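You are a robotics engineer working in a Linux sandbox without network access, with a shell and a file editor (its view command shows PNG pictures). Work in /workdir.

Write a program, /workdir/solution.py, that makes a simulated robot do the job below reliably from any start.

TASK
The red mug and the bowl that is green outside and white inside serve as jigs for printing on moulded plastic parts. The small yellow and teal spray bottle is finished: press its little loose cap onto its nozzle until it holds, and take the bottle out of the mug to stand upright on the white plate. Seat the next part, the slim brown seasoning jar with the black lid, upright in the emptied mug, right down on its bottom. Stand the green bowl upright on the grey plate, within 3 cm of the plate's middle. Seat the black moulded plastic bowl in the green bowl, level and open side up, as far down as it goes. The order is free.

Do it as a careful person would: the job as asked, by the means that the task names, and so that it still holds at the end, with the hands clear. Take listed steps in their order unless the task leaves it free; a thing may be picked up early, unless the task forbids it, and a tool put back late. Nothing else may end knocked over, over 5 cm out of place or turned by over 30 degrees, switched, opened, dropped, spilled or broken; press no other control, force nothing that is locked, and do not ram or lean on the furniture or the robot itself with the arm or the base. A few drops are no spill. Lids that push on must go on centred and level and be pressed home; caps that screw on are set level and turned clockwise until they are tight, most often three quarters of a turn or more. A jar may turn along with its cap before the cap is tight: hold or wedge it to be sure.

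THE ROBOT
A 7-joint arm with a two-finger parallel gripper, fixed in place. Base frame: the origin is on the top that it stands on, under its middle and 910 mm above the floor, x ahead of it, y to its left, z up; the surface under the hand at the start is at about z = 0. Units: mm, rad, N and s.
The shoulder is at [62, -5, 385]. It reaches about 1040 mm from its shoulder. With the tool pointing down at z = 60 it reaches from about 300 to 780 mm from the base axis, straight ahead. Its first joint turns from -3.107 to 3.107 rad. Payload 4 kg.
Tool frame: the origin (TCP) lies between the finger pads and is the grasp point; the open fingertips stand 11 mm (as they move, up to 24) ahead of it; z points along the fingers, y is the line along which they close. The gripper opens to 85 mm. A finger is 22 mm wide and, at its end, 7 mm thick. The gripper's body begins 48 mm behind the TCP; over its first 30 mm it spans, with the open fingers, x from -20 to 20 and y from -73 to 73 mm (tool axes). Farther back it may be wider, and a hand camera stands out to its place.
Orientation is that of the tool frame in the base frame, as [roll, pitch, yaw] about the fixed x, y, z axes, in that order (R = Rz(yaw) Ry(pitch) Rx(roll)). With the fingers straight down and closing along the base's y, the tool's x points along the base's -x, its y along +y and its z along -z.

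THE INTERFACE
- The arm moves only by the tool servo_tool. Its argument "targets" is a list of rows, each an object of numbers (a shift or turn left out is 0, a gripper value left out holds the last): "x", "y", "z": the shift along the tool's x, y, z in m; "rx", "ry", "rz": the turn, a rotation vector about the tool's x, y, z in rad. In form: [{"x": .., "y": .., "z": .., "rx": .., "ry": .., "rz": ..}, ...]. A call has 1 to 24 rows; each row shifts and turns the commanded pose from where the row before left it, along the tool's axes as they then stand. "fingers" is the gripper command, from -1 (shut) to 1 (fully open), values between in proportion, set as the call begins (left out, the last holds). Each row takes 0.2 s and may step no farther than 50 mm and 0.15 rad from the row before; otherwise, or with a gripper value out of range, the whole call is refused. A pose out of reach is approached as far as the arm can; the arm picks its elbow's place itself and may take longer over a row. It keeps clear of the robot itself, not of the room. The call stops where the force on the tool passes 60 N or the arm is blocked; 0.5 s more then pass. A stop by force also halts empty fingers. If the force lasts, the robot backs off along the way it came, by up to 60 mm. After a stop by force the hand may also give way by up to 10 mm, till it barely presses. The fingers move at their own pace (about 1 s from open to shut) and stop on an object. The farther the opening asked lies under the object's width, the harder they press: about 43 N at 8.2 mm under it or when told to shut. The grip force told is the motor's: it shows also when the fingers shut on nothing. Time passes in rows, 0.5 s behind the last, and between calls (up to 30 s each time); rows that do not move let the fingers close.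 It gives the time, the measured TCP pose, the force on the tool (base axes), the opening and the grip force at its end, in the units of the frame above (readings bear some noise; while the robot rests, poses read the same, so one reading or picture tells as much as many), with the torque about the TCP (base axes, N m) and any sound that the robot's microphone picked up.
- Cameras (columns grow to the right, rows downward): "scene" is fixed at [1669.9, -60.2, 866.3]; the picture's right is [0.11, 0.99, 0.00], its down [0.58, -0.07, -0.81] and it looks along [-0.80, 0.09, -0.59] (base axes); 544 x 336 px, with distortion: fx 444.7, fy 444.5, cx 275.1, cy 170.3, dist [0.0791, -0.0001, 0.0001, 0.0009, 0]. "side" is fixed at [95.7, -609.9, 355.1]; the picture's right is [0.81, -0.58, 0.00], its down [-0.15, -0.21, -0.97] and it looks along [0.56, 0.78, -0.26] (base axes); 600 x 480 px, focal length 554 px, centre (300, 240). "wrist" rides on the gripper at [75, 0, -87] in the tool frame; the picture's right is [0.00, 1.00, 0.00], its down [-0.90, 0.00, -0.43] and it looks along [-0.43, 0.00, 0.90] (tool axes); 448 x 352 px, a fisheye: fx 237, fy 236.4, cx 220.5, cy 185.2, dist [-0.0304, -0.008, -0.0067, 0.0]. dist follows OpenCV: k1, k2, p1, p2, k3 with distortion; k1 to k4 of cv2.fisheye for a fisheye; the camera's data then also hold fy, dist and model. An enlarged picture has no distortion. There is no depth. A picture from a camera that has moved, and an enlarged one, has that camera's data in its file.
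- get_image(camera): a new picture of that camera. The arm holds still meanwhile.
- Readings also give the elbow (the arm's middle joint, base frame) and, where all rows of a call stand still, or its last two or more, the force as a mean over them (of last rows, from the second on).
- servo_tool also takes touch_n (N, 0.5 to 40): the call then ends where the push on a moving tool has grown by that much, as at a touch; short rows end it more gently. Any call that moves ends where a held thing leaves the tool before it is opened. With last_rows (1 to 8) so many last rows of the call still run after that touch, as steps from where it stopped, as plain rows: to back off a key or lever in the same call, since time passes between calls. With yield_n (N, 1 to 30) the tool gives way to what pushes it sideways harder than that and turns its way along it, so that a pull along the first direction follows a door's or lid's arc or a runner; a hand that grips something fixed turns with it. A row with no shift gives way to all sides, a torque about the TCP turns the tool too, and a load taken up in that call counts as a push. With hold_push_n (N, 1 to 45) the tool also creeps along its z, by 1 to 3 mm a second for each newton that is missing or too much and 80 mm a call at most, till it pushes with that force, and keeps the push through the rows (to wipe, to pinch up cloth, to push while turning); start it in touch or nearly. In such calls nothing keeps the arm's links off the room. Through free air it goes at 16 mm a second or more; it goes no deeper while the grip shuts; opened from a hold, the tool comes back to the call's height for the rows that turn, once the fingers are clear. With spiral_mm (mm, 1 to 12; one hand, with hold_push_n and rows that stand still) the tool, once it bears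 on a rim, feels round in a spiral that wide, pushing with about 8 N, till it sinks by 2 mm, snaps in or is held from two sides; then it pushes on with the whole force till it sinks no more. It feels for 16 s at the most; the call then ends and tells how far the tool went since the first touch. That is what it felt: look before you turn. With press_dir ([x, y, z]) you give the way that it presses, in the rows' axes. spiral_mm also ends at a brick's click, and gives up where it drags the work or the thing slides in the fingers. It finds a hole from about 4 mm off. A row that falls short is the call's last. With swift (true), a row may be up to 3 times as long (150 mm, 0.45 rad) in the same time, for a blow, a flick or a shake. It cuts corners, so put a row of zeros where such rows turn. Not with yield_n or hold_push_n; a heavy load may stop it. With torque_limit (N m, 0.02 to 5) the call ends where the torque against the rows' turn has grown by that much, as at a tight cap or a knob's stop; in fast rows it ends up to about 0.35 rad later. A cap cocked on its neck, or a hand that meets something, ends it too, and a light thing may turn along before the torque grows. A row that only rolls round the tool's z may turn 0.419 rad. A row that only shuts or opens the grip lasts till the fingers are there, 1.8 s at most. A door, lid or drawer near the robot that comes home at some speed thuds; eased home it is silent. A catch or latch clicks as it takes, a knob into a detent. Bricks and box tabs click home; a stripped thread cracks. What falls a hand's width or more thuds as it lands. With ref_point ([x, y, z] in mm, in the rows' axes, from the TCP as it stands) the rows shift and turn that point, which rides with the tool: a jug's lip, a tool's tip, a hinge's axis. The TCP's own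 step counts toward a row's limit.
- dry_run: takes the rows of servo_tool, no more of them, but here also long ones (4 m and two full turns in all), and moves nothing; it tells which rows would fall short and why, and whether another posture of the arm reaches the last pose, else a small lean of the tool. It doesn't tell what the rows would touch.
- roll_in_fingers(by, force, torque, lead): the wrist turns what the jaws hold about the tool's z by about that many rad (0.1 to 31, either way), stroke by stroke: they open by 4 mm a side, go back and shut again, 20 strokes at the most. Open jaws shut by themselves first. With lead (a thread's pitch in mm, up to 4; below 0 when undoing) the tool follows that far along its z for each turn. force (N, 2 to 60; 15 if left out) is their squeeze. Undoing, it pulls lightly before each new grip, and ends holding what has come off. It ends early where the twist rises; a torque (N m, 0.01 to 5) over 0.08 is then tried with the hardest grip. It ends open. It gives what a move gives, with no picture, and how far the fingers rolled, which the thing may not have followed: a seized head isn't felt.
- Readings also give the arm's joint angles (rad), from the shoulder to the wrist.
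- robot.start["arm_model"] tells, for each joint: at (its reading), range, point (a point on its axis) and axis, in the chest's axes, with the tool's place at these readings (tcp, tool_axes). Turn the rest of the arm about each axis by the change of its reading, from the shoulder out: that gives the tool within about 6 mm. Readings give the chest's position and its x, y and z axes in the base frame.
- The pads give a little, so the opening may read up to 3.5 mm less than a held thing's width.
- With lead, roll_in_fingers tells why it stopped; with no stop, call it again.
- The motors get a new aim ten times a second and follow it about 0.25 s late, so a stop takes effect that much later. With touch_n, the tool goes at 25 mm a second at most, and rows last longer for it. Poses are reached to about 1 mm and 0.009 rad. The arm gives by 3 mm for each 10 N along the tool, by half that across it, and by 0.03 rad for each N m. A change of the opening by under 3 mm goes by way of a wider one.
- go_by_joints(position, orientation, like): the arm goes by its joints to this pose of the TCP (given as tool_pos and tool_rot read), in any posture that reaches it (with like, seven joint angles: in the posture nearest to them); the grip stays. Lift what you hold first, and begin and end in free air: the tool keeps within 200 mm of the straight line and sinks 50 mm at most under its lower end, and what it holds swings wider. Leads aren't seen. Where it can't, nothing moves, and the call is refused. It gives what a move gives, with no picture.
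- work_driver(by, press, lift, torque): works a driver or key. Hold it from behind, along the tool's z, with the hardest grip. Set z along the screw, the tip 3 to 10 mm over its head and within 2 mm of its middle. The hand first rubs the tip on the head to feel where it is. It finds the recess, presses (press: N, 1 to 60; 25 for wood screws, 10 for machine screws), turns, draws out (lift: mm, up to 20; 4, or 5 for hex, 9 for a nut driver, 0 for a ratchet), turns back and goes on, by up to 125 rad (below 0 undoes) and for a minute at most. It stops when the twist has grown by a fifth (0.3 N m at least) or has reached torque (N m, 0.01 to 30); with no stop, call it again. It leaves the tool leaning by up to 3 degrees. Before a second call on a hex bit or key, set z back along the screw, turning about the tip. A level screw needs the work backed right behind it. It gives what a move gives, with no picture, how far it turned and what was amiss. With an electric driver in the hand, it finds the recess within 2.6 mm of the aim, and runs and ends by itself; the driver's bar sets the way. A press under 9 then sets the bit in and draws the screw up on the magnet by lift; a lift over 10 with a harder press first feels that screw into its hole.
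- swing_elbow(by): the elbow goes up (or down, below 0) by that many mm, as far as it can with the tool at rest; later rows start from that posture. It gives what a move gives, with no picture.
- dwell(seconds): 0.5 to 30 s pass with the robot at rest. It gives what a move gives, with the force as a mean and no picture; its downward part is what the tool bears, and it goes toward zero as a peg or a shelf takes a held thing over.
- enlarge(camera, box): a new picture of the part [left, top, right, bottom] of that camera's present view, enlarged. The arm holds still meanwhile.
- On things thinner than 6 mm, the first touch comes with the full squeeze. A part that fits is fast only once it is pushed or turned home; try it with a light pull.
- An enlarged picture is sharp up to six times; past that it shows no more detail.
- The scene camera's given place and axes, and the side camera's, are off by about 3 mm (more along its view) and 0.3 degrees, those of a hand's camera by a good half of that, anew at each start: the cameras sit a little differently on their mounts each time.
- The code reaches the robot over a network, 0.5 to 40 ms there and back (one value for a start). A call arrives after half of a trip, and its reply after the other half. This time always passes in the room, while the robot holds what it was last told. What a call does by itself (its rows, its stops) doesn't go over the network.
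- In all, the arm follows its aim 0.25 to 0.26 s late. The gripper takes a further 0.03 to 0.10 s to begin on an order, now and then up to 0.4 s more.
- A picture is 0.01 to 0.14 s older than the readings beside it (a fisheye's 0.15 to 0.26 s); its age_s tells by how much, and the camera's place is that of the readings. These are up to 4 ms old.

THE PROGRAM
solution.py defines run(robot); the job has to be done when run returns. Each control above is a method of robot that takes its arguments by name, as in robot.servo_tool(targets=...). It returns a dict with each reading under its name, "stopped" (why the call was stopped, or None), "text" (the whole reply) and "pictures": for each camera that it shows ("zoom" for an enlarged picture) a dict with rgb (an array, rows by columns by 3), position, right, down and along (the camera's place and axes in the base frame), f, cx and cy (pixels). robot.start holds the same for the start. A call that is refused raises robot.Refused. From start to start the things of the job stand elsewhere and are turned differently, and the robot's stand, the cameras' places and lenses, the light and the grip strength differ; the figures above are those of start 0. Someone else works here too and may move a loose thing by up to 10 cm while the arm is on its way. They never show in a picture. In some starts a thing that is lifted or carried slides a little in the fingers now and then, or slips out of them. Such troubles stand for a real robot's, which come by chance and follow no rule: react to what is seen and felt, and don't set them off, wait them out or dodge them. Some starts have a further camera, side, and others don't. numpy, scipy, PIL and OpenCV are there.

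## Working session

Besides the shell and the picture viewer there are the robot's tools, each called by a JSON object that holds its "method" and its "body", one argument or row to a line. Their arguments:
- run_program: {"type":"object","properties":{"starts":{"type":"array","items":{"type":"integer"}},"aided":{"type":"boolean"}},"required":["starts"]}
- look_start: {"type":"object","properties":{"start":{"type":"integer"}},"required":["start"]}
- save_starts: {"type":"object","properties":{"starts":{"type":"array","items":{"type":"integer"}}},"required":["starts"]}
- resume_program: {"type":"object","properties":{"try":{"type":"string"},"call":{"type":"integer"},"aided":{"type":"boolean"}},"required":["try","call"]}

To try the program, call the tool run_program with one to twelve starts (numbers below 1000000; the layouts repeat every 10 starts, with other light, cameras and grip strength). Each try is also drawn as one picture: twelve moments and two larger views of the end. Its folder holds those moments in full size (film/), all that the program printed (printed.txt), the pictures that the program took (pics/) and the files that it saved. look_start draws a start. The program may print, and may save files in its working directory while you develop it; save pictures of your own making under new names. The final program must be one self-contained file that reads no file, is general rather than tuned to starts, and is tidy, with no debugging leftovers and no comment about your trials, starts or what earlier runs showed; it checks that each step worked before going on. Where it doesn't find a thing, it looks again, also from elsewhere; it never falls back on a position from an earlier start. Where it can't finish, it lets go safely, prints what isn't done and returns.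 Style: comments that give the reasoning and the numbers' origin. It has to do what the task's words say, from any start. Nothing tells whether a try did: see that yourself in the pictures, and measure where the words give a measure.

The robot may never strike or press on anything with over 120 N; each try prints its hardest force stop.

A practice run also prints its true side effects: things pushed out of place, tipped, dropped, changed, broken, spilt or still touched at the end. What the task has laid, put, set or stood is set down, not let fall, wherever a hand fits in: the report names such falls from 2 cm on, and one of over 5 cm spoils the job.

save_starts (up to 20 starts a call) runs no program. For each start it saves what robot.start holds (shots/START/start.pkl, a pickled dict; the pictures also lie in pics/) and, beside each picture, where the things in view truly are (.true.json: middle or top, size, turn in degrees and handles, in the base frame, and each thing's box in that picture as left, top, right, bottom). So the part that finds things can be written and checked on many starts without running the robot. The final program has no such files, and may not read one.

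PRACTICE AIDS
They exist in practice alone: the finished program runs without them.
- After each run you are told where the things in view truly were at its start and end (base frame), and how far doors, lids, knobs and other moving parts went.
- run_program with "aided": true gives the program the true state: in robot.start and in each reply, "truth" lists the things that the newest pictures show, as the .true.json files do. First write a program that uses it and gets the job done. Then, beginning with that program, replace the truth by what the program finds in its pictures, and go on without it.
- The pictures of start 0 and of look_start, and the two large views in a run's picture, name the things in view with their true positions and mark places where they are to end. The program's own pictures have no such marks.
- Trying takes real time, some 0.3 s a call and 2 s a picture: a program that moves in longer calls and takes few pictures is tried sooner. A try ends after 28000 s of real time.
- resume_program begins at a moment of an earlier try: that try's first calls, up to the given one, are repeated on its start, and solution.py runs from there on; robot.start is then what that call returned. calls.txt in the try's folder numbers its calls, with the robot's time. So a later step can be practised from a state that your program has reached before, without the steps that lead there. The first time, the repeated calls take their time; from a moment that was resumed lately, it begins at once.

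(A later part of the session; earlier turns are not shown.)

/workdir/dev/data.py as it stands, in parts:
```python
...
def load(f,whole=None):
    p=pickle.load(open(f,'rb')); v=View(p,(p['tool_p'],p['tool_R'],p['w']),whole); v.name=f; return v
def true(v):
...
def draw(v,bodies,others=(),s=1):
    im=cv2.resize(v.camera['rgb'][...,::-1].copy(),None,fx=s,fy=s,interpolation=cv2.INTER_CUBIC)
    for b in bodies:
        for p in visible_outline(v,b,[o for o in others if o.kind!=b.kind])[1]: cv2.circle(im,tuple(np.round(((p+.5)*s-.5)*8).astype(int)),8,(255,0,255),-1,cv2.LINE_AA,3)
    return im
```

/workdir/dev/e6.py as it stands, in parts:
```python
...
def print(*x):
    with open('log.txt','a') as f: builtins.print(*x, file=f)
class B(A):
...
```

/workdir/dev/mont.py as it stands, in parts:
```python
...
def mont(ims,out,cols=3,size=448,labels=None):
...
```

```bash
cd /workdir && ls dev runs | head -120 && cat dev/vision.py
```

```text
dev:
data.py
e1.py
e2.py
e3.py
e4.py
e4base.py
e5.py
e6.py
kin.py
lib0.py
mont.py
p2.py
prof.py
t1.py
vision.py

runs:
002_start10
003_start10
004_start10
005_start0
005_start2
006_start2
007_start20
007_start21
007_start23
007_start24
007_start25
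007_start26
007_start27
007_start28
008_start24
009_start1041
009_start31
009_start32
009_start33
009_start34
009_start35
009_start36
009_start37
009_start38
009_start39
009_start40
009_start5042
import cv2
import numpy as np
from scipy.spatial.transform import Rotation

UP = np.array([0., 0., 1.])


def unit(v):
    return v / np.linalg.norm(v)


def heading(angle):
    return np.array([np.cos(angle), np.sin(angle), 0.])


def turn(vector):
    return Rotation.from_rotvec(vector).as_matrix()


def angle_between(a, b):
    return np.arccos(np.clip(a @ b, -1., 1.))


# ---------------------------------------------------------------------------
# The things of the job
# ---------------------------------------------------------------------------

class Shape:
    """A thing of the job as a body of revolution; all figures in mm.

    profile: (radius, height) corners of the outer wall from the foot up.
    lines:   (radius, height) of circles that show as edges inside the outline.
    paint:   (colour, radius, height, share): at least that share of the circle has that colour.
    mark:    (radius, height) of the circle by which the thing is first spotted from above.
    """

    def __init__(self, profile, lines, paint, mark):
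        self.profile = np.array(profile, float)
        self.lines, self.paint, self.mark = lines, paint, mark
        self.radius, self.height = self.profile.max(axis=0)
        # Cross sections 6 mm apart stand in for the solid where a line of sight is tested.
        heights = np.union1d(self.profile[:, 1], np.arange(0, self.height, 6.))
        self.slices = np.interp(heights, self.profile[:, 1], self.profile[:, 0]), heights


# The profiles are measured from enlarged pictures of the parts.
BOTTLE_WALL = [(23, 0), (23, 109), (21.5, 115), (15, 125.4), (15.5, 125.5), (15.5, 141), (14, 142.5)]
BOTTLE_PAINT = [("yellow", 22, 113, .5), ("yellow", 19, 120, .5), ("pale", 13, 143, .7)]
SHAPES = {
    "cap": Shape([(12, 0), (12, 31), (11, 32)], [],
                 [("pale", 4, 32, .9), ("pale", 8.5, 32, .9), ("pale", 12, 16, .6)], (12, 31)),
    "bottle": Shape(BOTTLE_WALL + [(8, 143), (8, 152)], [(15.5, 125.5)], BOTTLE_PAINT, (15.5, 135)),
    "capped bottle": Shape(BOTTLE_WALL + [(12, 143), (12, 174), (11, 175)], [(15.5, 125.5)],
                           BOTTLE_PAINT[:2] + [("pale", 7, 175, .8)], (15.5, 135)),
    "jar": Shape([(27, 0), (28.5, 4), (28.5, 130), (24, 133)], [],
                 [("dark", 10, 134, .6), ("dark", 22, 133, .7), ("dark", 28.5, 116, .7)], (28.5, 129)),
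    "mug": Shape([(37, 0), (39, 4), (39, 94), (38, 95)], [(36.5, 95)],
                 [("red", 38.3, 95, .3), ("red", 39, 75, .7), ("red", 39, 45, .7)], (38, 95)),
    "green bowl": Shape([(33, 0), (35, 8), (52, 21), (63, 35), (70, 49), (75, 66), (74.5, 68)], [(73, 68)],
                        [("pale", 20, 68, .9), ("pale", 45, 68, .9), ("pale", 65, 68, .9),
                         ("green", 74.3, 67, .15), ("green", 70, 49, .5)], (74, 68)),
    "black bowl": Shape([(53, 0), (56, 4), (70, 54), (79.5, 54.5), (77.5, 59)], [],
                        [("black", 20, 59, .7), ("black", 45, 59, .7), ("black", 65, 59, .7)], (79, 56)),
    "white plate": Shape([(60, 0), (110, 23), (109, 25)], [],
                         [("white", 50, 25, .8), ("white", 80, 25, .9), ("white", 100, 25, .9)], (110, 24)),
    "grey plate": Shape([(60, 0), (100, 18), (99, 20)], [],
                        [("pale", 40, 20, .9), ("pale", 70, 20, .9), ("pale", 90, 20, .9)], (100, 19)),
}


class Body:
    """A shape at a place: the middle of its foot and the direction of its axis."""

    def __init__(self, kind, foot, axis=UP):
        self.kind, self.shape = kind, SHAPES[kind]
        self.foot, self.axis = np.array(foot, float), unit(np.array(axis, float))
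        self.score = 0.

    @property
    def tilt(self):
        return angle_between(self.axis, UP)

    def at(self, height):
        return self.foot + height * self.axis

    def moved(self, shift=(0., 0., 0.), rotation=np.eye(3), about=(0., 0., 0.)):
        about = np.asarray(about)
        return Body(self.kind, about + rotation @ (self.foot - about) + shift, rotation @ self.axis)

    def facing(self, eye):
        """Radial axes toward and across the eye, and the eye's radius and height."""
        height = (eye - self.foot) @ self.axis
        out = eye - self.at(height) + np.array([1e-4, 2e-4, 3e-4])
        toward = unit(out - (out @ self.axis) * self.axis)
        return toward, np.cross(self.axis, toward), np.linalg.norm(out), height

    def circle(self, radius, height, eye, count):
        """Points of a circle, its tangents there and the cosines of their bearings from the eye."""
        toward, across = self.facing(eye)[:2]
        angle = (np.arange(count)[:, None] + .5) * 2 * np.pi / count
        cos, sin = np.cos(angle), np.sin(angle)
        return self.at(height) + radius * (cos * toward + sin * across), cos * across - sin * toward, cos[:, 0]

    def outline(self, eye):
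        """Points and tangents of the edges that the eye would see, were nothing in the way."""
        toward, across, distance, level = self.facing(eye)
        wall = self.shape.profile
        sides = np.diff(np.vstack([(0, 0), wall, (0, wall[-1, 1])]), axis=0)
        spacing = max(1.5, self.shape.radius / 15)
        points, tangents = [], []
        for i, (radius, height) in enumerate(wall):
            # A corner is on the outline where just one of its two faces is turned to the eye.
            ring, along, cos = self.circle(radius, height, eye, int(2 * np.pi * radius / spacing))
            front = [dz * (distance * cos - radius) - dr * (level - height) > 0 for dr, dz in sides[i:i + 2]]
            points.append(ring[front[0] != front[1]])
            tangents.append(along[front[0] != front[1]])
        for (r0, z0), (r1, z1) in zip(wall[:-1], wall[1:]):
            # A cone's outline is the pair of its straight lines that the line of sight grazes.
            cos = (r0 + (r1 - r0) * (level - z0) / (z1 - z0)) / distance
            count = int(np.hypot(r1 - r0, z1 - z0) * distance / np.hypot(distance, level - z0) / spacing)
            if abs(cos) < 1 and count:
                for sign in (-1, 1):
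                    out = cos * toward + sign * np.sqrt(1 - cos * cos) * across
                    low, high = self.at(z0) + r0 * out, self.at(z1) + r1 * out
                    points.append(low + (np.arange(count)[:, None] + .5) / count * (high - low))
                    tangents.append(np.tile(unit(high - low), (count, 1)))
        for radius, height in self.shape.lines:
            ring, along, _ = self.circle(radius, height, eye, int(2 * np.pi * radius / spacing))
            points.append(ring)
            tangents.append(along)
        return np.vstack(points), np.vstack(tangents)

    def hides(self, points, eye, margin):
        """Which points this body, grown by the margin, hides from the eye."""
        toward, across, distance, level = self.facing(eye)
        x, y, z = ((points - self.foot) @ np.column_stack([toward, across, self.axis])).T[:, :, None]
        radii, heights = self.shape.slices
        part = (heights - z) / (level - z + 1e-6)
        inside = np.hypot(x + part * (distance - x), y * (1 - part)) < radii + margin
        return (inside & (part > 1e-3) & (part < 1)).any(axis=1)


# ---------------------------------------------------------------------------
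# Pictures
# ---------------------------------------------------------------------------

def fingertip(opening):
    """How far the fingertips stand ahead of the TCP: 11 mm when open, 24 mm when shut."""
    return 24. - 13. * (opening / 85.) ** 2.4


class View:
    """A picture with its camera, and the hand as it stood (place, axes, opening) if it is in it."""

    def __init__(self, picture, hand=None, whole=None):
        self.camera, self.hand = picture, hand
        self.eye = np.asarray(picture["position"], float)
        self.axes = np.column_stack([picture["right"], picture["down"], picture["along"]])
        rgb = picture["rgb"].astype(np.float32) / 255
        # The light's cast is taken from the pale, unclipped pixels of the whole picture: the
        # worktop and the plates. An enlarged picture may hold none of them.
        if whole is None:
            pixels = rgb.reshape(-1, 3)
            top = pixels.max(axis=1)
            pale = pixels[(top > .35) & (top < .95) & (pixels.min(axis=1) > .75 * top)]
            cast = np.median(pale / pale.mean(axis=1, keepdims=True), axis=0) if len(pale) > 200 else np.ones(3)
            self.cast = cast.astype(np.float32)
        else:
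            self.cast = whole.cast
        self.lab = cv2.cvtColor(np.clip(rgb / self.cast, 0, 1), cv2.COLOR_RGB2Lab)
        self.tensors, self.colours = {}, {}

    def project(self, points):
        x, y, z = np.moveaxis((points - self.eye) @ self.axes, -1, 0)
        k = self.camera.get("dist")
        if self.camera.get("model") == "fisheye":
            radius = np.hypot(x, y) + 1e-9
            angle = np.arctan2(radius, z)
            scale = angle * np.polyval([k[3], k[2], k[1], k[0], 1], angle ** 2) / radius
        else:
            scale = 1 / np.maximum(z, 1.)
            if k is not None:
                scale = scale * np.polyval([k[4], k[1], k[0], 1], (x * x + y * y) * scale ** 2)
        f = self.camera["f"]
        return np.stack([self.camera["cx"] + f * x * scale,
                         self.camera["cy"] + self.camera.get("fy", f) * y * scale], axis=-1)

    def pixels_per_mm(self, point):
        return self.camera["f"] / np.linalg.norm(point - self.eye)

    def sees(self, points, others=()):
        """Which points lie in the picture, and behind neither the hand nor other things."""
        rays = points - self.eye
        pixels = self.project(points)
        seen = ((pixels > 3) & (pixels < np.array(self.lab.shape[1::-1]) - 4)).all(axis=1)
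        # The fisheye goes black 60 degrees off its axis.
        seen &= rays @ self.axes[:, 2] > .52 * np.linalg.norm(rays, axis=1)
        if self.hand is not None:
            place, axes, opening = self.hand
            eye, rays = (self.eye - place) @ axes, rays @ axes + 1e-6
            tip, half = fingertip(opening), opening / 2
            boxes = [((-25, -45, -110), (25, 45, -46))]
            for side in (-1, 1):
                boxes += [((-13, side * (half - 1), tip - 40), (13, side * (half + 14), tip + 2)),
                          ((-20, side * half / 2, -95), (20, side * 78, tip - 38))]
            for corners in boxes:
                crossings = (np.array(corners)[:, None] - eye) / rays
                enter, leave = crossings.min(axis=0).max(axis=1), crossings.max(axis=0).min(axis=1)
                seen &= ~((enter < leave) & (enter < 1) & (leave > 0))
        for other in others:
            seen &= ~other.hides(points, self.eye, 2.)
        return seen

    @staticmethod
    def sample(image, pixels):
        grid = pixels.astype(np.float32)
        if grid.ndim == 2:
            return cv2.remap(image, grid[None], None, cv2.INTER_LINEAR)[0]
        return cv2.remap(image, grid, None, cv2.INTER_LINEAR)

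    def tensor(self, blur):
        """The products (xx, xy, yy) of the colour gradient, scaled to read as a step in Lab."""
        if blur not in self.tensors:
            self.tensors[blur] = gradient_products(self.lab, blur)
        return self.tensors[blur]

    def colour(self, name):
        """A picture that is 1 where the colour is met. The limits lie well between the things'
        own Lab values and those of the brown table and the other things round them."""
        if name not in self.colours:
            light, a, b = cv2.split(cv2.GaussianBlur(self.lab, (0, 0), .6))
            chroma = np.hypot(a, b)
            self.colours[name] = {
                "white": lambda: (light > 62) & (chroma < 16),
                "pale": lambda: (light > 33) & (chroma < 16) & (a < 5),
                "dark": lambda: (light < 45) & (chroma < 11),
                "black": lambda: (light < 20) & (chroma < 8),
                "red": lambda: (a > 20) & (a > .8 * b) & (b > 8),
                "yellow": lambda: (b > 17) & (abs(a) < .4 * b) & (light > 30),
                "green": lambda: (a < -7) & (b > -2),
            }[name]().astype(np.float32)
        return self.colours[name]


def gradient_products(lab, blur):
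    # Colour counts 1.5-fold: the jar's lid and the table are about equally dark.
    smooth = cv2.GaussianBlur(lab, (0, 0), blur) * np.float32([1, 1.5, 1.5]) * (2.5 * blur)
    dx = cv2.Sobel(smooth, cv2.CV_32F, 1, 0, scale=1 / 8)
    dy = cv2.Sobel(smooth, cv2.CV_32F, 0, 1, scale=1 / 8)
    return np.dstack([(dx * dx).sum(axis=2), (dx * dy).sum(axis=2), (dy * dy).sum(axis=2)])


# ---------------------------------------------------------------------------
# Finding and measuring things
# ---------------------------------------------------------------------------

FAINT = 3.5  # a Lab step of this size counts as half an edge; grain stays under it


def visible_outline(view, body, others):
    """The outline's visible points, their pixels and normals there, and the visible share."""
    points, tangents = body.outline(view.eye)
    own = ~body.hides(points, view.eye, -.7)
    seen = own & view.sees(points, others)
    points, tangents = points[seen], tangents[seen]
    pixels = view.project(points)
    along = view.project(points + .2 * tangents) - pixels
    normals = along[:, ::-1] * (1, -1) / (np.linalg.norm(along, axis=1, keepdims=True) + 1e-9)
    return points, pixels, normals, seen.sum() / max(own.sum(), 1)


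def edge_profiles(view, pixels, normals, offsets, blur):
    """Along each normal: the step across the outline, and how cleanly it runs with it (to 1)."""
    products = view.sample(view.tensor(blur), pixels[:, None] + offsets[None, :, None] * normals[:, None])
    xx, xy, yy = np.moveaxis(products, -1, 0)
    nx, ny = normals[:, :1], normals[:, 1:]
    across = np.maximum(xx * nx * nx + 2 * xy * nx * ny + yy * ny * ny, 0)
    return np.sqrt(across), (across - 3 * (xx + yy - across)) / (xx + yy + FAINT ** 2)


def paint_score(view, body, others):
    """1 where all visible painted circles have their colour; each miss takes its share off."""
    score = 1.
    for colour, radius, height, share in body.shape.paint:
        ring = body.circle(radius, height, view.eye, 40)[0]
        ring = ring[view.sees(ring, others) & ~body.hides(ring, view.eye, -.7)]
        if len(ring) >= 6:
            score *= .3 + .7 * min(1., view.sample(view.colour(colour), view.project(ring)).mean() / share)
    return score


def judge(view, body, others, blur=1.):
    """How well the picture bears the body out (0 to 1), and how much of it is in sight."""
    _, pixels, normals, share = visible_outline(view, body, others)
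    if len(pixels) < 8:
        return 0., 0.
    play = max(.8, .5 * view.pixels_per_mm(body.at(body.shape.mark[1])))
    clean = edge_profiles(view, pixels, normals, np.linspace(-play, play, 5), blur)[1]
    return np.clip(clean.max(axis=1), 0, 1).mean() * paint_score(view, body, others), share


def fit(views, body, others, shifts, turns=(), about=None, reach=4.):
    """Moves the body till its outline lies on the pictures' edges.

    shifts and turns (rotation vectors about the point) are the ways in which it may move, each
    as long as the likely error. Edges are sought within reach (mm), then ever nearer.
    """
    about = body.foot if about is None else about
    shifts, turns = np.reshape(shifts, (-1, 3)), np.reshape(turns, (-1, 3))
    first, amounts = body, np.zeros(len(shifts) + len(turns))
    for window in np.geomspace(reach, min(reach, 1.), 6):
        rows, misses, weights = [], [], []
        for view in views:
            points, pixels, normals, _ = visible_outline(view, body, others)
            if len(points) < 8:
                continue
            scale = view.pixels_per_mm(points.mean(axis=0))
            span = max(2., window * scale)
            offsets = np.arange(-span - 1, span + 1.1, .5)
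            step, clean = edge_profiles(view, pixels, normals, offsets, 2. if span > 12 else 1.)
            peak = (step >= np.roll(step, 1, axis=1)) & (step > np.roll(step, -1, axis=1))
            merit = peak * np.clip(clean, 0, 1) * step ** .3 * np.exp(-(offsets / span) ** 2)
            i, j = np.arange(len(points)), merit[:, 1:-1].argmax(axis=1) + 1
            before, top, after = step[i, j - 1], step[i, j], step[i, j + 1]
            vertex = np.clip(.5 * (before - after) / (before - 2 * top + after - 1e-9), -.5, .5)
            motions = [np.broadcast_to(s, points.shape) for s in shifts] + [np.cross(t, points - about) for t in turns]
            rows.append(np.column_stack([((view.project(points + .01 * m) - pixels) * normals).sum(axis=1) / .01
                                         for m in motions]) / span)
            misses.append((offsets[j] + .5 * vertex) / span)
            weights.append(np.clip(clean[i, j], 0, 1) * (merit[i, j] > 0))
        if not rows:
            break
        rows, misses, weights = np.vstack(rows), np.concatenate(misses), np.concatenate(weights)
        change = np.zeros_like(amounts)
        for cut in (1., .5, .3, .3):
            # Points that caught a foreign edge lose their say (Cauchy weights).
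            say = 10 * weights / (1 + ((misses - rows @ change) / cut) ** 2) ** 2
            change = np.linalg.solve(rows.T @ (say[:, None] * rows) + np.eye(len(change)),
                                     rows.T @ (say * misses) - amounts)
        amounts = amounts + change
        body = first.moved(amounts[:len(shifts)] @ shifts, turn(amounts[len(shifts):] @ turns), about)
    body.score = verdict(views, body, others)
    return body


def verdict(views, body, others):
    """The score over several pictures, each by how much of the body it shows."""
    scores, shares = np.array([judge(view, body, others) for view in views]).T
    weights = shares ** 2
    return float(scores @ weights / max(weights.sum(), .12))


def spot(view, kind, level, middle, reach, count):
    """Likely places of an upright thing with its foot at that level.

    The picture is laid flat on the plane of the thing's mark, where that is a circle of known
    size. Places score by the edges that run along this circle, and by the thing's colours.
    """
    shape = SHAPES[kind]
    radius, height = shape.mark
    cell = 1.5 if radius < 30 else 2.5
    ticks = np.arange(-reach - shape.radius, reach + shape.radius, cell)
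    x, y = np.meshgrid(middle[0] + ticks, middle[1] + ticks)

    def plane(z):
        return np.dstack([x, y, np.full_like(x, level + z)])

    def band(r):
        u, v = np.meshgrid(*[np.arange(-int(r / cell) - 3, int(r / cell) + 4)] * 2)
        weight = np.exp(-(np.hypot(u, v) - r / cell) ** 2)
        return (weight / weight.sum()).astype(np.float32), np.arctan2(v, u).astype(np.float32)

    coarse = plane(height)[::3, ::3]
    seen = view.sees(coarse.reshape(-1, 3)).reshape(coarse.shape[:2]).astype(np.float32)
    seen = cv2.resize(seen, x.shape)
    flat = view.sample(view.lab, view.project(plane(height)))
    xx, xy, yy = cv2.split(gradient_products(flat, 1.))
    norm = seen / (xx + yy + FAINT ** 2)
    weight, bearing = band(radius)
    score = (cv2.filter2D((xx - yy) * norm, -1, weight * np.cos(2 * bearing))
             + cv2.filter2D(2 * xy * norm, -1, weight * np.sin(2 * bearing)))
    score /= np.maximum(cv2.filter2D(seen, -1, weight), .6)
    for colour, r, z, share in shape.paint[:2]:
        weight = band(r)[0]
        painted = view.sample(view.colour(colour), view.project(plane(z)))
        met = (cv2.filter2D(painted * seen, -1, weight) + .05) / (cv2.filter2D(seen, -1, weight) + .05)
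        score *= .3 + .7 * np.minimum(met / share, 1)
    score[np.hypot(x - middle[0], y - middle[1]) > reach] = 0
    peaks = np.argwhere((score == cv2.dilate(score, np.ones((7, 7)))) & (score > .06))
    peaks = peaks[np.argsort(-score[tuple(peaks.T)])[:count]]
    return [Body(kind, (x[i, j], y[i, j], level)) for i, j in peaks]


FLAT = [(10., 0., 0.), (0., 10., 0.)]


def candidates(views, kind, level, middle, reach, others, count=5):
    """The spotted places of an upright thing, fitted and judged in all pictures, best first."""
    spotted = []
    for view in views:
        spotted += [body for body in spot(view, kind, level, middle, reach, count)
                    if all(np.linalg.norm(body.foot - old.foot) > 5 for old in spotted)]
    return sorted((fit(views, body, others, FLAT) for body in spotted), key=lambda body: -body.score)
```

```bash
cd /workdir && cat dev/lib0.py && cat dev/e6.py && cat dev/data.py dev/t1.py dev/mont.py
```

```text
import numpy as np, cv2, pickle
from scipy.spatial.transform import Rotation as Rot

def project(pic, P):
    P = np.asarray(P, float)
    d = P - pic['position']
    x, y, z = d @ pic['right'], d @ pic['down'], d @ pic['along']
    model = pic.get('model'); k = pic.get('dist')
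    if model == 'fisheye':
        r = np.hypot(x, y) + 1e-9
        t = np.arctan2(r, z); t2 = t*t
        s = t*(1+t2*(k[0]+t2*(k[1]+t2*(k[2]+t2*k[3]))))/r
        a, b = x*s, y*s
    else:
        a, b = x/z, y/z
        if k is not None:
            r2 = a*a+b*b
            g = 1+r2*(k[0]+r2*(k[1]+r2*k[4]))
            a, b = a*g+2*k[2]*a*b+k[3]*(r2+2*a*a), b*g+k[2]*(r2+2*b*b)+2*k[3]*a*b
    return np.stack([pic['cx']+pic['f']*a, pic['cy']+pic.get('fy', pic['f'])*b], -1)

def down_R(yaw=0., lean=0., lean_az=None):
    """tool down, camera looking along azimuth yaw; leaned so that fingers point toward lean_az"""
    R = Rot.from_euler('z', yaw).as_matrix() @ np.diag([-1., 1, -1])
    if lean_az is None: lean_az = yaw
    ax = np.array([np.sin(lean_az), -np.cos(lean_az), 0])
    return Rot.from_rotvec(ax*lean).as_matrix() @ R

class Arm:
    def __init__(s, robot):
        s.r = robot; s.take(robot.start); s.n = 0; s.log = []
    def take(s, rep):
        s.rep = rep
        s.p = np.array(rep['tool_pos'], float); s.R = Rot.from_euler('xyz', rep['tool_rot']).as_matrix()
        s.f = np.array(rep['ft_force']); s.w = rep['gripper_width']
        return rep
    def rows(s, p, R, step=45., turn=0.14):
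        rv = Rot.from_matrix(s.R.T @ R).as_rotvec()
        d = np.asarray(p, float) - s.p
        n = int(max(1, np.ceil(np.linalg.norm(d)/step), np.ceil(np.linalg.norm(rv)/turn)))
        out = []; Rc = s.R; dR = Rot.from_rotvec(rv/n).as_matrix()
        for i in range(n):
            t = Rc.T @ d/n/1000
            out.append(dict(x=float(t[0]), y=float(t[1]), z=float(t[2]), rx=float(rv[0]/n), ry=float(rv[1]/n), rz=float(rv[2]/n)))
            Rc = Rc @ dR
        return out
    def move(s, p, R=None, step=45., **kw):
        if R is None: R = s.R
        rows = s.rows(p, R, step)
        for i in range(0, len(rows), 24):
            rep = s.take(s.r.servo_tool(targets=rows[i:i+24], **kw))
            if rep['stopped']: break
        e = s.p-p
        print('move', np.round(p,1), 'err', np.round(e,1), 'rot', np.round(Rot.from_matrix(s.R@R.T).as_rotvec(),3), 'F', s.f, 'T', rep['torque'], 'w', s.w, rep['grasp_force'], rep['stopped'], list(rep['pictures']), 'q', rep['joint angles'])
        return rep
    def grip(s, width):
        rep = s.take(s.r.servo_tool(targets=[{}], fingers=float(np.clip(width/42.5-1, -1, 1))))
        print('grip', width, s.w, rep['grasp_force'], s.f, rep['torque'], s.p)
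        return rep
    def keep(s, pic, name):
        pic = dict(pic); pic['tool_p'] = s.p; pic['tool_R'] = s.R; pic['w'] = s.w
        pickle.dump(pic, open(f'{name}.pkl', 'wb'))
        return pic
    def look(s, name, cam='wrist'):
        rep = s.r.get_image(camera=cam)
        return s.keep(rep['pictures'][cam], name)
    def zoom(s, name, base, P, size, cam='wrist'):
        c = project(base, P); dist = np.linalg.norm(np.asarray(P)-base['position'])
        h = size/2/dist*base['f']
        H, W = base['rgb'].shape[:2]
        box = [max(0,c[0]-h), max(0,c[1]-h), min(W,c[0]+h), min(H,c[1]+h)]
        rep = s.r.enlarge(camera=cam, box=[int(round(b)) for b in box])
        z = rep['pictures']['zoom']
        print('zoom', name, np.round(box), z['rgb'].shape, {k:v for k,v in z.items() if k!='rgb'})
        return s.keep(z, name)
def truth(rep):
    t = rep['truth']
    if isinstance(t, dict): t = t.get('things', t)
    return {x['name']: x for x in t if not (x['name']=='lid' and x['centre'][1]>480)}

def hand(az, lean=0., lean_az=0.):
    """camera side points to azimuth az"""
    return down_R(az+np.pi, lean, lean_az)

class Arm2(Arm):
    def __init__(s, robot):
        Arm.__init__(s, robot); s.cp, s.cR = s.p, s.R
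    def rows(s, p, R, step=45., turn=0.14):
        p0, R0 = s.p, s.R; s.p, s.R = s.cp, s.cR
        r = Arm.rows(s, p, R, step, turn); s.p, s.R = p0, R0
        return r
    def move(s, p, R=None, step=45., **kw):
        if R is None: R = s.cR
        p = np.asarray(p, float)
        rows = s.rows(p, R, step)
        for i in range(0, len(rows), 24):
            rep = s.take(s.r.servo_tool(targets=rows[i:i+24], **kw))
            if rep['stopped']: break
        s.cp, s.cR = (s.p, R) if rep['stopped'] else (p, R)
        s.show('move %s err %s rot %s' % (np.round(p,1), np.round(s.p-p,1), np.round(Rot.from_matrix(s.R@R.T).as_rotvec(),3)))
        return rep
    def show(a, tag):
        r=a.rep; print(tag, 'F', a.f, 'w', a.w, r['stopped'] or '', [l for l in r['text'].split('\n') if not l.startswith(('t:','tool_','ft_','torque:','gripper_w','grasp_f','joint','elbow','chest'))] or '', 'q', np.round(r['joint angles'],1))
    def home(s):
        R = hand(0)
        s.take(s.r.go_by_joints(position=[560, 0, 330], orientation=Rot.from_matrix(R).as_euler('xyz').tolist(), like=[0,0.6,0,1.3,0,1.24,0]))
        s.cp, s.cR = np.array([560.,0,330]), R
    def tr(a, *names, cam='side'):
        T = truth(a.r.get_image(camera=cam))
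        for n in names:
            t = T.get(n); print('   TRUE', n, t and (t['centre'], t['tilt'], t['foot_top_z']))
        return T
def rim_R(phi, lean, pitch=0., side=1):
    """pinch at azimuth phi of the rim"""
    e = np.array([np.cos(phi), np.sin(phi), 0]); up = np.array([0,0,1.])
    z = -np.cos(lean)*up - np.sin(lean)*e
    y = side*(np.cos(lean)*e - np.sin(lean)*up)
    return np.column_stack([np.cross(y, z), y, z]) @ Rot.from_euler('y', pitch).as_matrix()
Z = np.array([0,0,1.])
NAMES = dict(cap='lid', bottle='throat spray bottle', jar='seasoning jar', mug='mug', green='cereal bowl', black='black plastic bowl', white='small serving plate', grey='side plate')
SIZE = dict(cap=(12,32), bottle=(24,180), jar=(30,140), mug=(40,95), green=(75,74), black=(80,59), white=(110,25), grey=(100,20))
SH = np.array([60,0,385.])
def reach(p,R): return 735-np.linalg.norm(p-309.5*R[:,2]-SH)
def spheres(w):
    h=w/2; S=[]
    for s in (-1,1):
        S+=[(0,s*(h+4),12,11),(0,s*(h+7),-10,13),(0,s*(h+18),-38,16),(0,s*(h/2+38),-60,18),(0,s*58,-82,18)]
    S+=[(0,0,-75,26),(0,0,-110,40),(83,0,-104,22),(-41,0,-107,24),(0,0,-160,48),(0,0,-220,48)]
    return np.array(S,float)
def clear(p,R,w,obs):
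    S=spheres(w); P=p+S[:,:3]@R.T; best=99
    for c,r,h in obs:
        dr=np.linalg.norm(P[:,:2]-c[:2],axis=1)-r; dz=P[:,2]-h
        d=np.where((dr>0)&(dz>0),np.hypot(dr,dz),np.maximum(dr,dz))-S[:,3]
        best=min(best,d.min())
    return best
class A(Arm2):
    T = {}
    def take(s, rep):
        if 'tool_pos' in rep: Arm2.take(s, rep)
        if 'truth' in rep:
            for n,t in truth(rep).items():
                if n in NAMES.values():
                    o = s.T.get(n)
                    if o and n != getattr(s,'held',None) and not (n=='lid' and getattr(s,'held',None)==NAMES['bottle']) and np.linalg.norm(np.subtract(o['centre'], t['centre'])) > 6: print('   !!! MOVED', n, o['centre'], t['centre'], t['tilt'], 't', s.rep['t'], 'tool', s.p)
                s.T[n] = t
        return rep
    def look(s, name, cam='wrist'):
        rep = s.take(s.r.get_image(camera=cam)); s.n += 1
        pic = dict(rep['pictures'][cam]); pic['truth'] = dict(s.T); pic['held'] = getattr(s,'held',None)
        return s.keep(pic, '%02d_%s' % (s.n, name))
    def zoom(s, name, base, P, size, cam='wrist'):
        c = project(base, P); h = max(38, size/2/np.linalg.norm(np.asarray(P)-base['position'])*base['f'])
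        H, W = base['rgb'].shape[:2]
        box = [max(0,c[0]-h), max(0,c[1]-h), min(W,c[0]+h), min(H,c[1]+h)]
        pic = dict(s.r.enlarge(camera=cam, box=[int(round(b)) for b in box])['pictures']['zoom']); pic['truth'] = dict(s.T); pic['held'] = getattr(s,'held',None)
        return s.keep(pic, '%02d_%s_z' % (s.n, name))
    def C(s, n):
        t = s.T[NAMES[n]]; c = np.array(t['centre'][:2]+[0.]); y = np.radians(t['yaw'])
        return c - (n=='mug')*18.5*np.array([np.cos(y), np.sin(y), 0])
    def obs(s, *skip): return [(s.C(n), *SIZE[n]) for n in SIZE if n not in skip and NAMES[n] in s.T]
    def show(a, tag):
        r=a.rep; h = getattr(a,'held',None); x=''
        if h: t=a.T[h]; x='inhand %s tilt %s' % (np.round(a.R.T@(np.array(t['centre'])-a.p),0), t['tilt'])
        print(tag, 'F', a.f, 'w', a.w, (r['stopped'] or '')[:70], [l for l in r['text'].split('\n') if l.startswith('heard')] or '', x)
def top_R(a, n, z, w, skip, want=0):
    best=None
    for az in np.radians(np.arange(-105,106,15)):
        R=hand(az); p=a.C(n)+Z*z
        sc=min(clear(p,R,w,a.obs(*skip)),25)-2*abs(az-want)
        if n=='jar' and 'mug' not in skip:
            yaw=np.radians(a.T[NAMES['jar']]['yaw']); sc-=30*abs(np.cos(az-yaw))
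        if best is None or sc>best[0]: best=(sc,R)
    return best[1]
def fetch(a, n, z, w, skip, hover):
    R = top_R(a, n, z, w, skip)
    for i in range(3):
        c = a.C(n)
        a.move(a.cp*[1,1,0]+Z*max(a.cp[2], 240)); a.move(c+Z*240, R, fingers=w/42.5-1)
        a.look(n+'_far')
        if np.linalg.norm(a.C(n)-c)>5: continue
        a.move(c+Z*hover, R); p=a.look(n+'_near'); a.zoom(n, p, c+Z*z, 90)
        if np.linalg.norm(a.C(n)-c)<5: break
    a.move(c+Z*z, R, touch_n=8); a.grip(0); a.held = NAMES[n]
def rim_plan(a, n, to, r, z, z2, skip):
    best=None
    for side in (-1,1):
      for pitch in np.radians([0,-10,10,-20,20,-30,30]):
        out=[]
        for c,zz,sk in ((a.C(n),z,(n,)),(a.C(to),z2,(n,)+skip)):
            b=None; base=np.arctan2(-c[1],60-c[0])
            for d in np.radians(np.arange(-80,81,10)):
                phi=base+d; R=rim_R(phi,np.radians(15),pitch,side); p=c+r*np.array([np.cos(phi),np.sin(phi),0])+Z*zz
                sc=min(clear(p,R,36,a.obs(*sk)),25)+3*min(reach(p,R)-15,0)+3*min(reach(p+Z*100,R)-8,0)-4*abs(d)
                if b is None or sc>b[0]: b=(sc,phi,R)
            out.append(b)
        sc=out[0][0]+out[1][0]-20*abs(pitch)
        if best is None or sc>best[0]: best=(sc,out,pitch,side)
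    print('plan',n,best[0],np.degrees([best[1][0][1],best[1][1][1],best[2]]),best[3],best[1][0][0],best[1][1][0])
    return best[1]
import builtins
def print(*x):
    with open('log.txt','a') as f: builtins.print(*x, file=f)
class B(A):
    def look(s, name, cam='wrist'):
        if s.n == 0: A.look(s, name)
    def zoom(s, *a, **k): pass
    def take(s, rep):
        A.take(s, rep); h = getattr(s,'held',None)
        if h and 'tool_pos' in rep:
            v = s.R.T@(np.array(s.T[h]['centre'])-s.p); o = getattr(s,'was',None)
            if o is not None and o[0]==h and (np.linalg.norm(v-o[1])>2.9 or abs(o[2]-s.T[h]['tilt'])>4): print('   !!! SLID', h, o[1].round(), v.round(), o[2], s.T[h]['tilt'], s.w, rep['stopped'], s.p)
            s.was = (h, v, s.T[h]['tilt'])
        return rep
def run(robot):
    A.T = {}
    a = B(robot)
    a.home(); a.move([690,60,330], hand(0)); a.look('all')
    a.move([700,100,300], hand(0.15, 0.35, 0.15)); a.look('survey')
    a.move([520,80,330], hand(0.15, 0.2, 0.15)); a.look('survey')
    fetch(a, 'cap', 30, 50, ('cap',), 90)
    a.move(a.cp+Z*40); p=a.look('cap_held')
    R = hand(0)
    a.move(a.cp*[1,1,0]+Z*225); a.move(a.C('bottle')+Z*225, R); p=a.look('nozzle'); a.zoom('nozzle', p, a.p-Z*35, 110)
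    a.move(a.C('bottle')+Z*195, R)
    for i in range(3):
        e = a.C('bottle')-a.C('cap'); a.move(a.cp+e)
    a.move(a.cp-Z*12, touch_n=3)
    a.take(robot.servo_tool(targets=[{}]*5, hold_push_n=20, spiral_mm=4)); a.show('spiral %s' % a.p); print(a.rep['text'].split('chest axes')[-1], a.rep['stopped']); a.cp=a.p
    a.grip(50); a.held=None; a.move(a.cp+Z*60); a.look('capped')
    fetch(a, 'bottle', 158, 60, ('cap','bottle','mug'), 220)
    a.move(a.cp+Z*110); a.look('bottle_held')
    a.move(a.C('white')+Z*266); a.look('white')
    a.move(a.C('white')+Z*180); a.look('white'); a.move(a.C('white')+Z*140, touch_n=4)
    a.grip(60); a.held=None; a.move(a.cp+Z*80); a.look('bottle_set')
    fetch(a, 'jar', 116, 85, ('jar',), 180)
    a.move(a.cp+Z*40); a.look('jar_held')
    R = top_R(a, 'mug', 123, 85, ('jar','mug'))
    a.move(a.cp*[1,1,0]+Z*250); a.move(a.C('mug')+Z*250-R[:,0]*70, R); a.look('mug')
    a.move(a.C('mug')+Z*225, R); a.look('mug')
    a.move(a.C('mug')+Z*140, R); a.move(a.C('mug')+Z*110, R, touch_n=6)
    a.grip(85); a.held=None; a.move(a.cp+Z*90); a.look('jar_set')
    for n,to,r,z,z2,skip,lift in (('green','grey',73.5,66,72,('grey',),50),('black','green',70,69,104,('grey','green'),90)):
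        for i in range(3):
            (_,phi,R),(_,phi2,R2) = rim_plan(a,n,to,r,z,z2,skip)
            c=a.C(n); P=c+r*np.array([np.cos(phi),np.sin(phi),0])+Z*z
            a.move(a.cp*[1,1,0]+Z*max(a.cp[2], 215)); a.move(P*[1,1,0]+Z*215, R, fingers=-0.15); p=a.look(n+'_far'); a.zoom(n, p, c+Z*60, 200)
            if np.linalg.norm(a.C(n)-c)>5: continue
            a.move(P-R[:,2]*55, R); a.look(n+'_near')
            if np.linalg.norm(a.C(n)-c)<5: break
        a.move(P,R,touch_n=8); a.grip(0); a.held=NAMES[n]
        a.move(P+Z*lift); p=a.look(n+'_held'); a.zoom(n+'_held', p, c+Z*(z+lift), 230)
        e=np.array([np.cos(phi2),np.sin(phi2),0])
        a.move(a.C(to)+r*e+Z*(z+lift),R2); a.look(to)
        a.move(a.C(to)+r*e+Z*(z2-15),R2,touch_n=5)
        a.grip(30); a.held=None
        a.move(a.cp-R2[:,2]*55); a.move(a.cp*[1,1,0]+Z*215); p=a.look(n+'_set'); a.zoom(n+'_set', p, a.C(n)+Z*80, 200)
    a.move([700,100,300], hand(0.15, 0.35, 0.15)); a.look('end')
    a.move([520,80,330], hand(0.15, 0.2, 0.15)); a.look('end')
    print('END', [(n, a.T[NAMES[n]]['tilt']) for n in NAMES])
    print(' '*1500)
from vision import *
import pickle,glob,os
TN={'cap':'lid','bottle':'throat spray bottle','jar':'seasoning jar','mug':'mug','green bowl':'cereal bowl','black bowl':'black plastic bowl','white plate':'small serving plate','grey plate':'side plate'}
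def load(f,whole=None):
    p=pickle.load(open(f,'rb')); v=View(p,(p['tool_p'],p['tool_R'],p['w']),whole); v.name=f; return v
def true(v):
    T=v.camera['truth']; B={}
    for k,n in TN.items():
        if n not in T: continue
        t=T[n]; c=np.array(t['centre'],float); c[2]=round(c[2]-t['size'][2]/2-.01); y=np.radians(t['yaw'])
        if k=='mug': c-=18.5*heading(y)
        B[k]=Body(k,c); B[k].ttilt=t['tilt']
    if 'cap' in B and np.linalg.norm(B['cap'].foot-B['bottle'].at(143))<9:
        b=Body('capped bottle',B['bottle'].foot); b.ttilt=B['cap'].ttilt; B['bottle']=b; del B['cap']
    return B
def draw(v,bodies,others=(),s=1):
    im=cv2.resize(v.camera['rgb'][...,::-1].copy(),None,fx=s,fy=s,interpolation=cv2.INTER_CUBIC)
    for b in bodies:
        for p in visible_outline(v,b,[o for o in others if o.kind!=b.kind])[1]: cv2.circle(im,tuple(np.round(((p+.5)*s-.5)*8).astype(int)),8,(255,0,255),-1,cv2.LINE_AA,3)
    return im
from data import *
import time
for d in sorted(glob.glob('../runs/007*')):
    vs=[load(f) for f in sorted(glob.glob(d+'/0[12]_survey.pkl'))]; B=true(vs[0]); B.update(true(vs[1])); t=time.time(); out=[]
    for k in TN:
        c=candidates(vs,k,7 if k=='bottle' else 0,(600,100),480,[])
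        ok=[b for b in c if np.linalg.norm(b.foot-B[k].foot)<10]; bad=[b for b in c if np.linalg.norm(b.foot-B[k].foot)>=10]
        out.append('%s %s/%.2f'%(k[:5],'%.2f e%.0f'%(ok[0].score,np.linalg.norm(ok[0].foot-B[k].foot)) if ok else 'MISS',bad[0].score if bad else 0))
    print(d[-2:],' | '.join(out),'%.1fs'%(time.time()-t))
import sys,pickle,cv2,numpy as np,os
def load(f):
    if f.endswith('.pkl'): return pickle.load(open(f,'rb'))['rgb'][...,::-1].copy()
    return cv2.imread(f)
def mont(ims,out,cols=3,size=448,labels=None):
    o=[]
    for i,im in enumerate(ims):
        s=size/max(im.shape[:2]); im=cv2.resize(im,None,fx=s,fy=s,interpolation=cv2.INTER_AREA if s<1 else cv2.INTER_CUBIC)
        if labels: cv2.putText(im,labels[i],(3,14),0,0.45,(0,255,255),1)
        o.append(im)
    H=max(i.shape[0] for i in o); W=max(i.shape[1] for i in o)
    o=[np.pad(i,((0,H-i.shape[0]),(0,W-i.shape[1]),(0,0))) for i in o]
    while len(o)%cols: o.append(o[0]*0)
    cv2.imwrite(out,np.vstack([np.hstack(o[i:i+cols]) for i in range(0,len(o),cols)]))
if __name__=='__main__':
    fs=sys.argv[4:]
    mont([load(f) for f in fs],sys.argv[1],int(sys.argv[2]),int(sys.argv[3]),[os.path.basename(f)[:-4] for f in fs])
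```

```bash
cd /workdir/dev && python3 -c "
from data import *
from mont import mont
ims=[];lab=[]
for s in (21,28,20):
    for f in sorted(glob.glob('../runs/007_start%d/0[12]_survey.pkl'%s)):
        v=load(f); B=true(v); ims.append(draw(v,B.values(),list(B.values()),1.5)); lab.append(f[8:]+' age %s'%v.camera.get('age_s'))
mont(ims,'/tmp/m.png',2,672,lab)
print({k:(v if k not in('rgb','truth') else '') for k,v in v.camera.items()})
"
```

```text
{'position': array([575. ,  89.4, 432. ]), 'right': array([ 0.1472, -0.9891,  0.0011]), 'down': array([-0.9603, -0.1426,  0.2395]), 'along': array([-0.2367, -0.0364, -0.9709]), 'f': 237.0, 'cx': 220.5, 'cy': 185.2, 'fy': 236.4, 'dist': array([-0.0304, -0.008 , -0.0067,  0.    ]), 'model': 'fisheye', 'age_s': 0.177, 'rgb': '', 'truth': '', 'held': None, 'tool_p': array([519.9,  80.6, 332. ]), 'tool_R': array([[ 0.96841384,  0.14813002,  0.2005795 ],
       [ 0.14537105, -0.98896666,  0.028499  ],
       [ 0.202588  ,  0.00155963, -0.97926282]]), 'w': 85.0}
```

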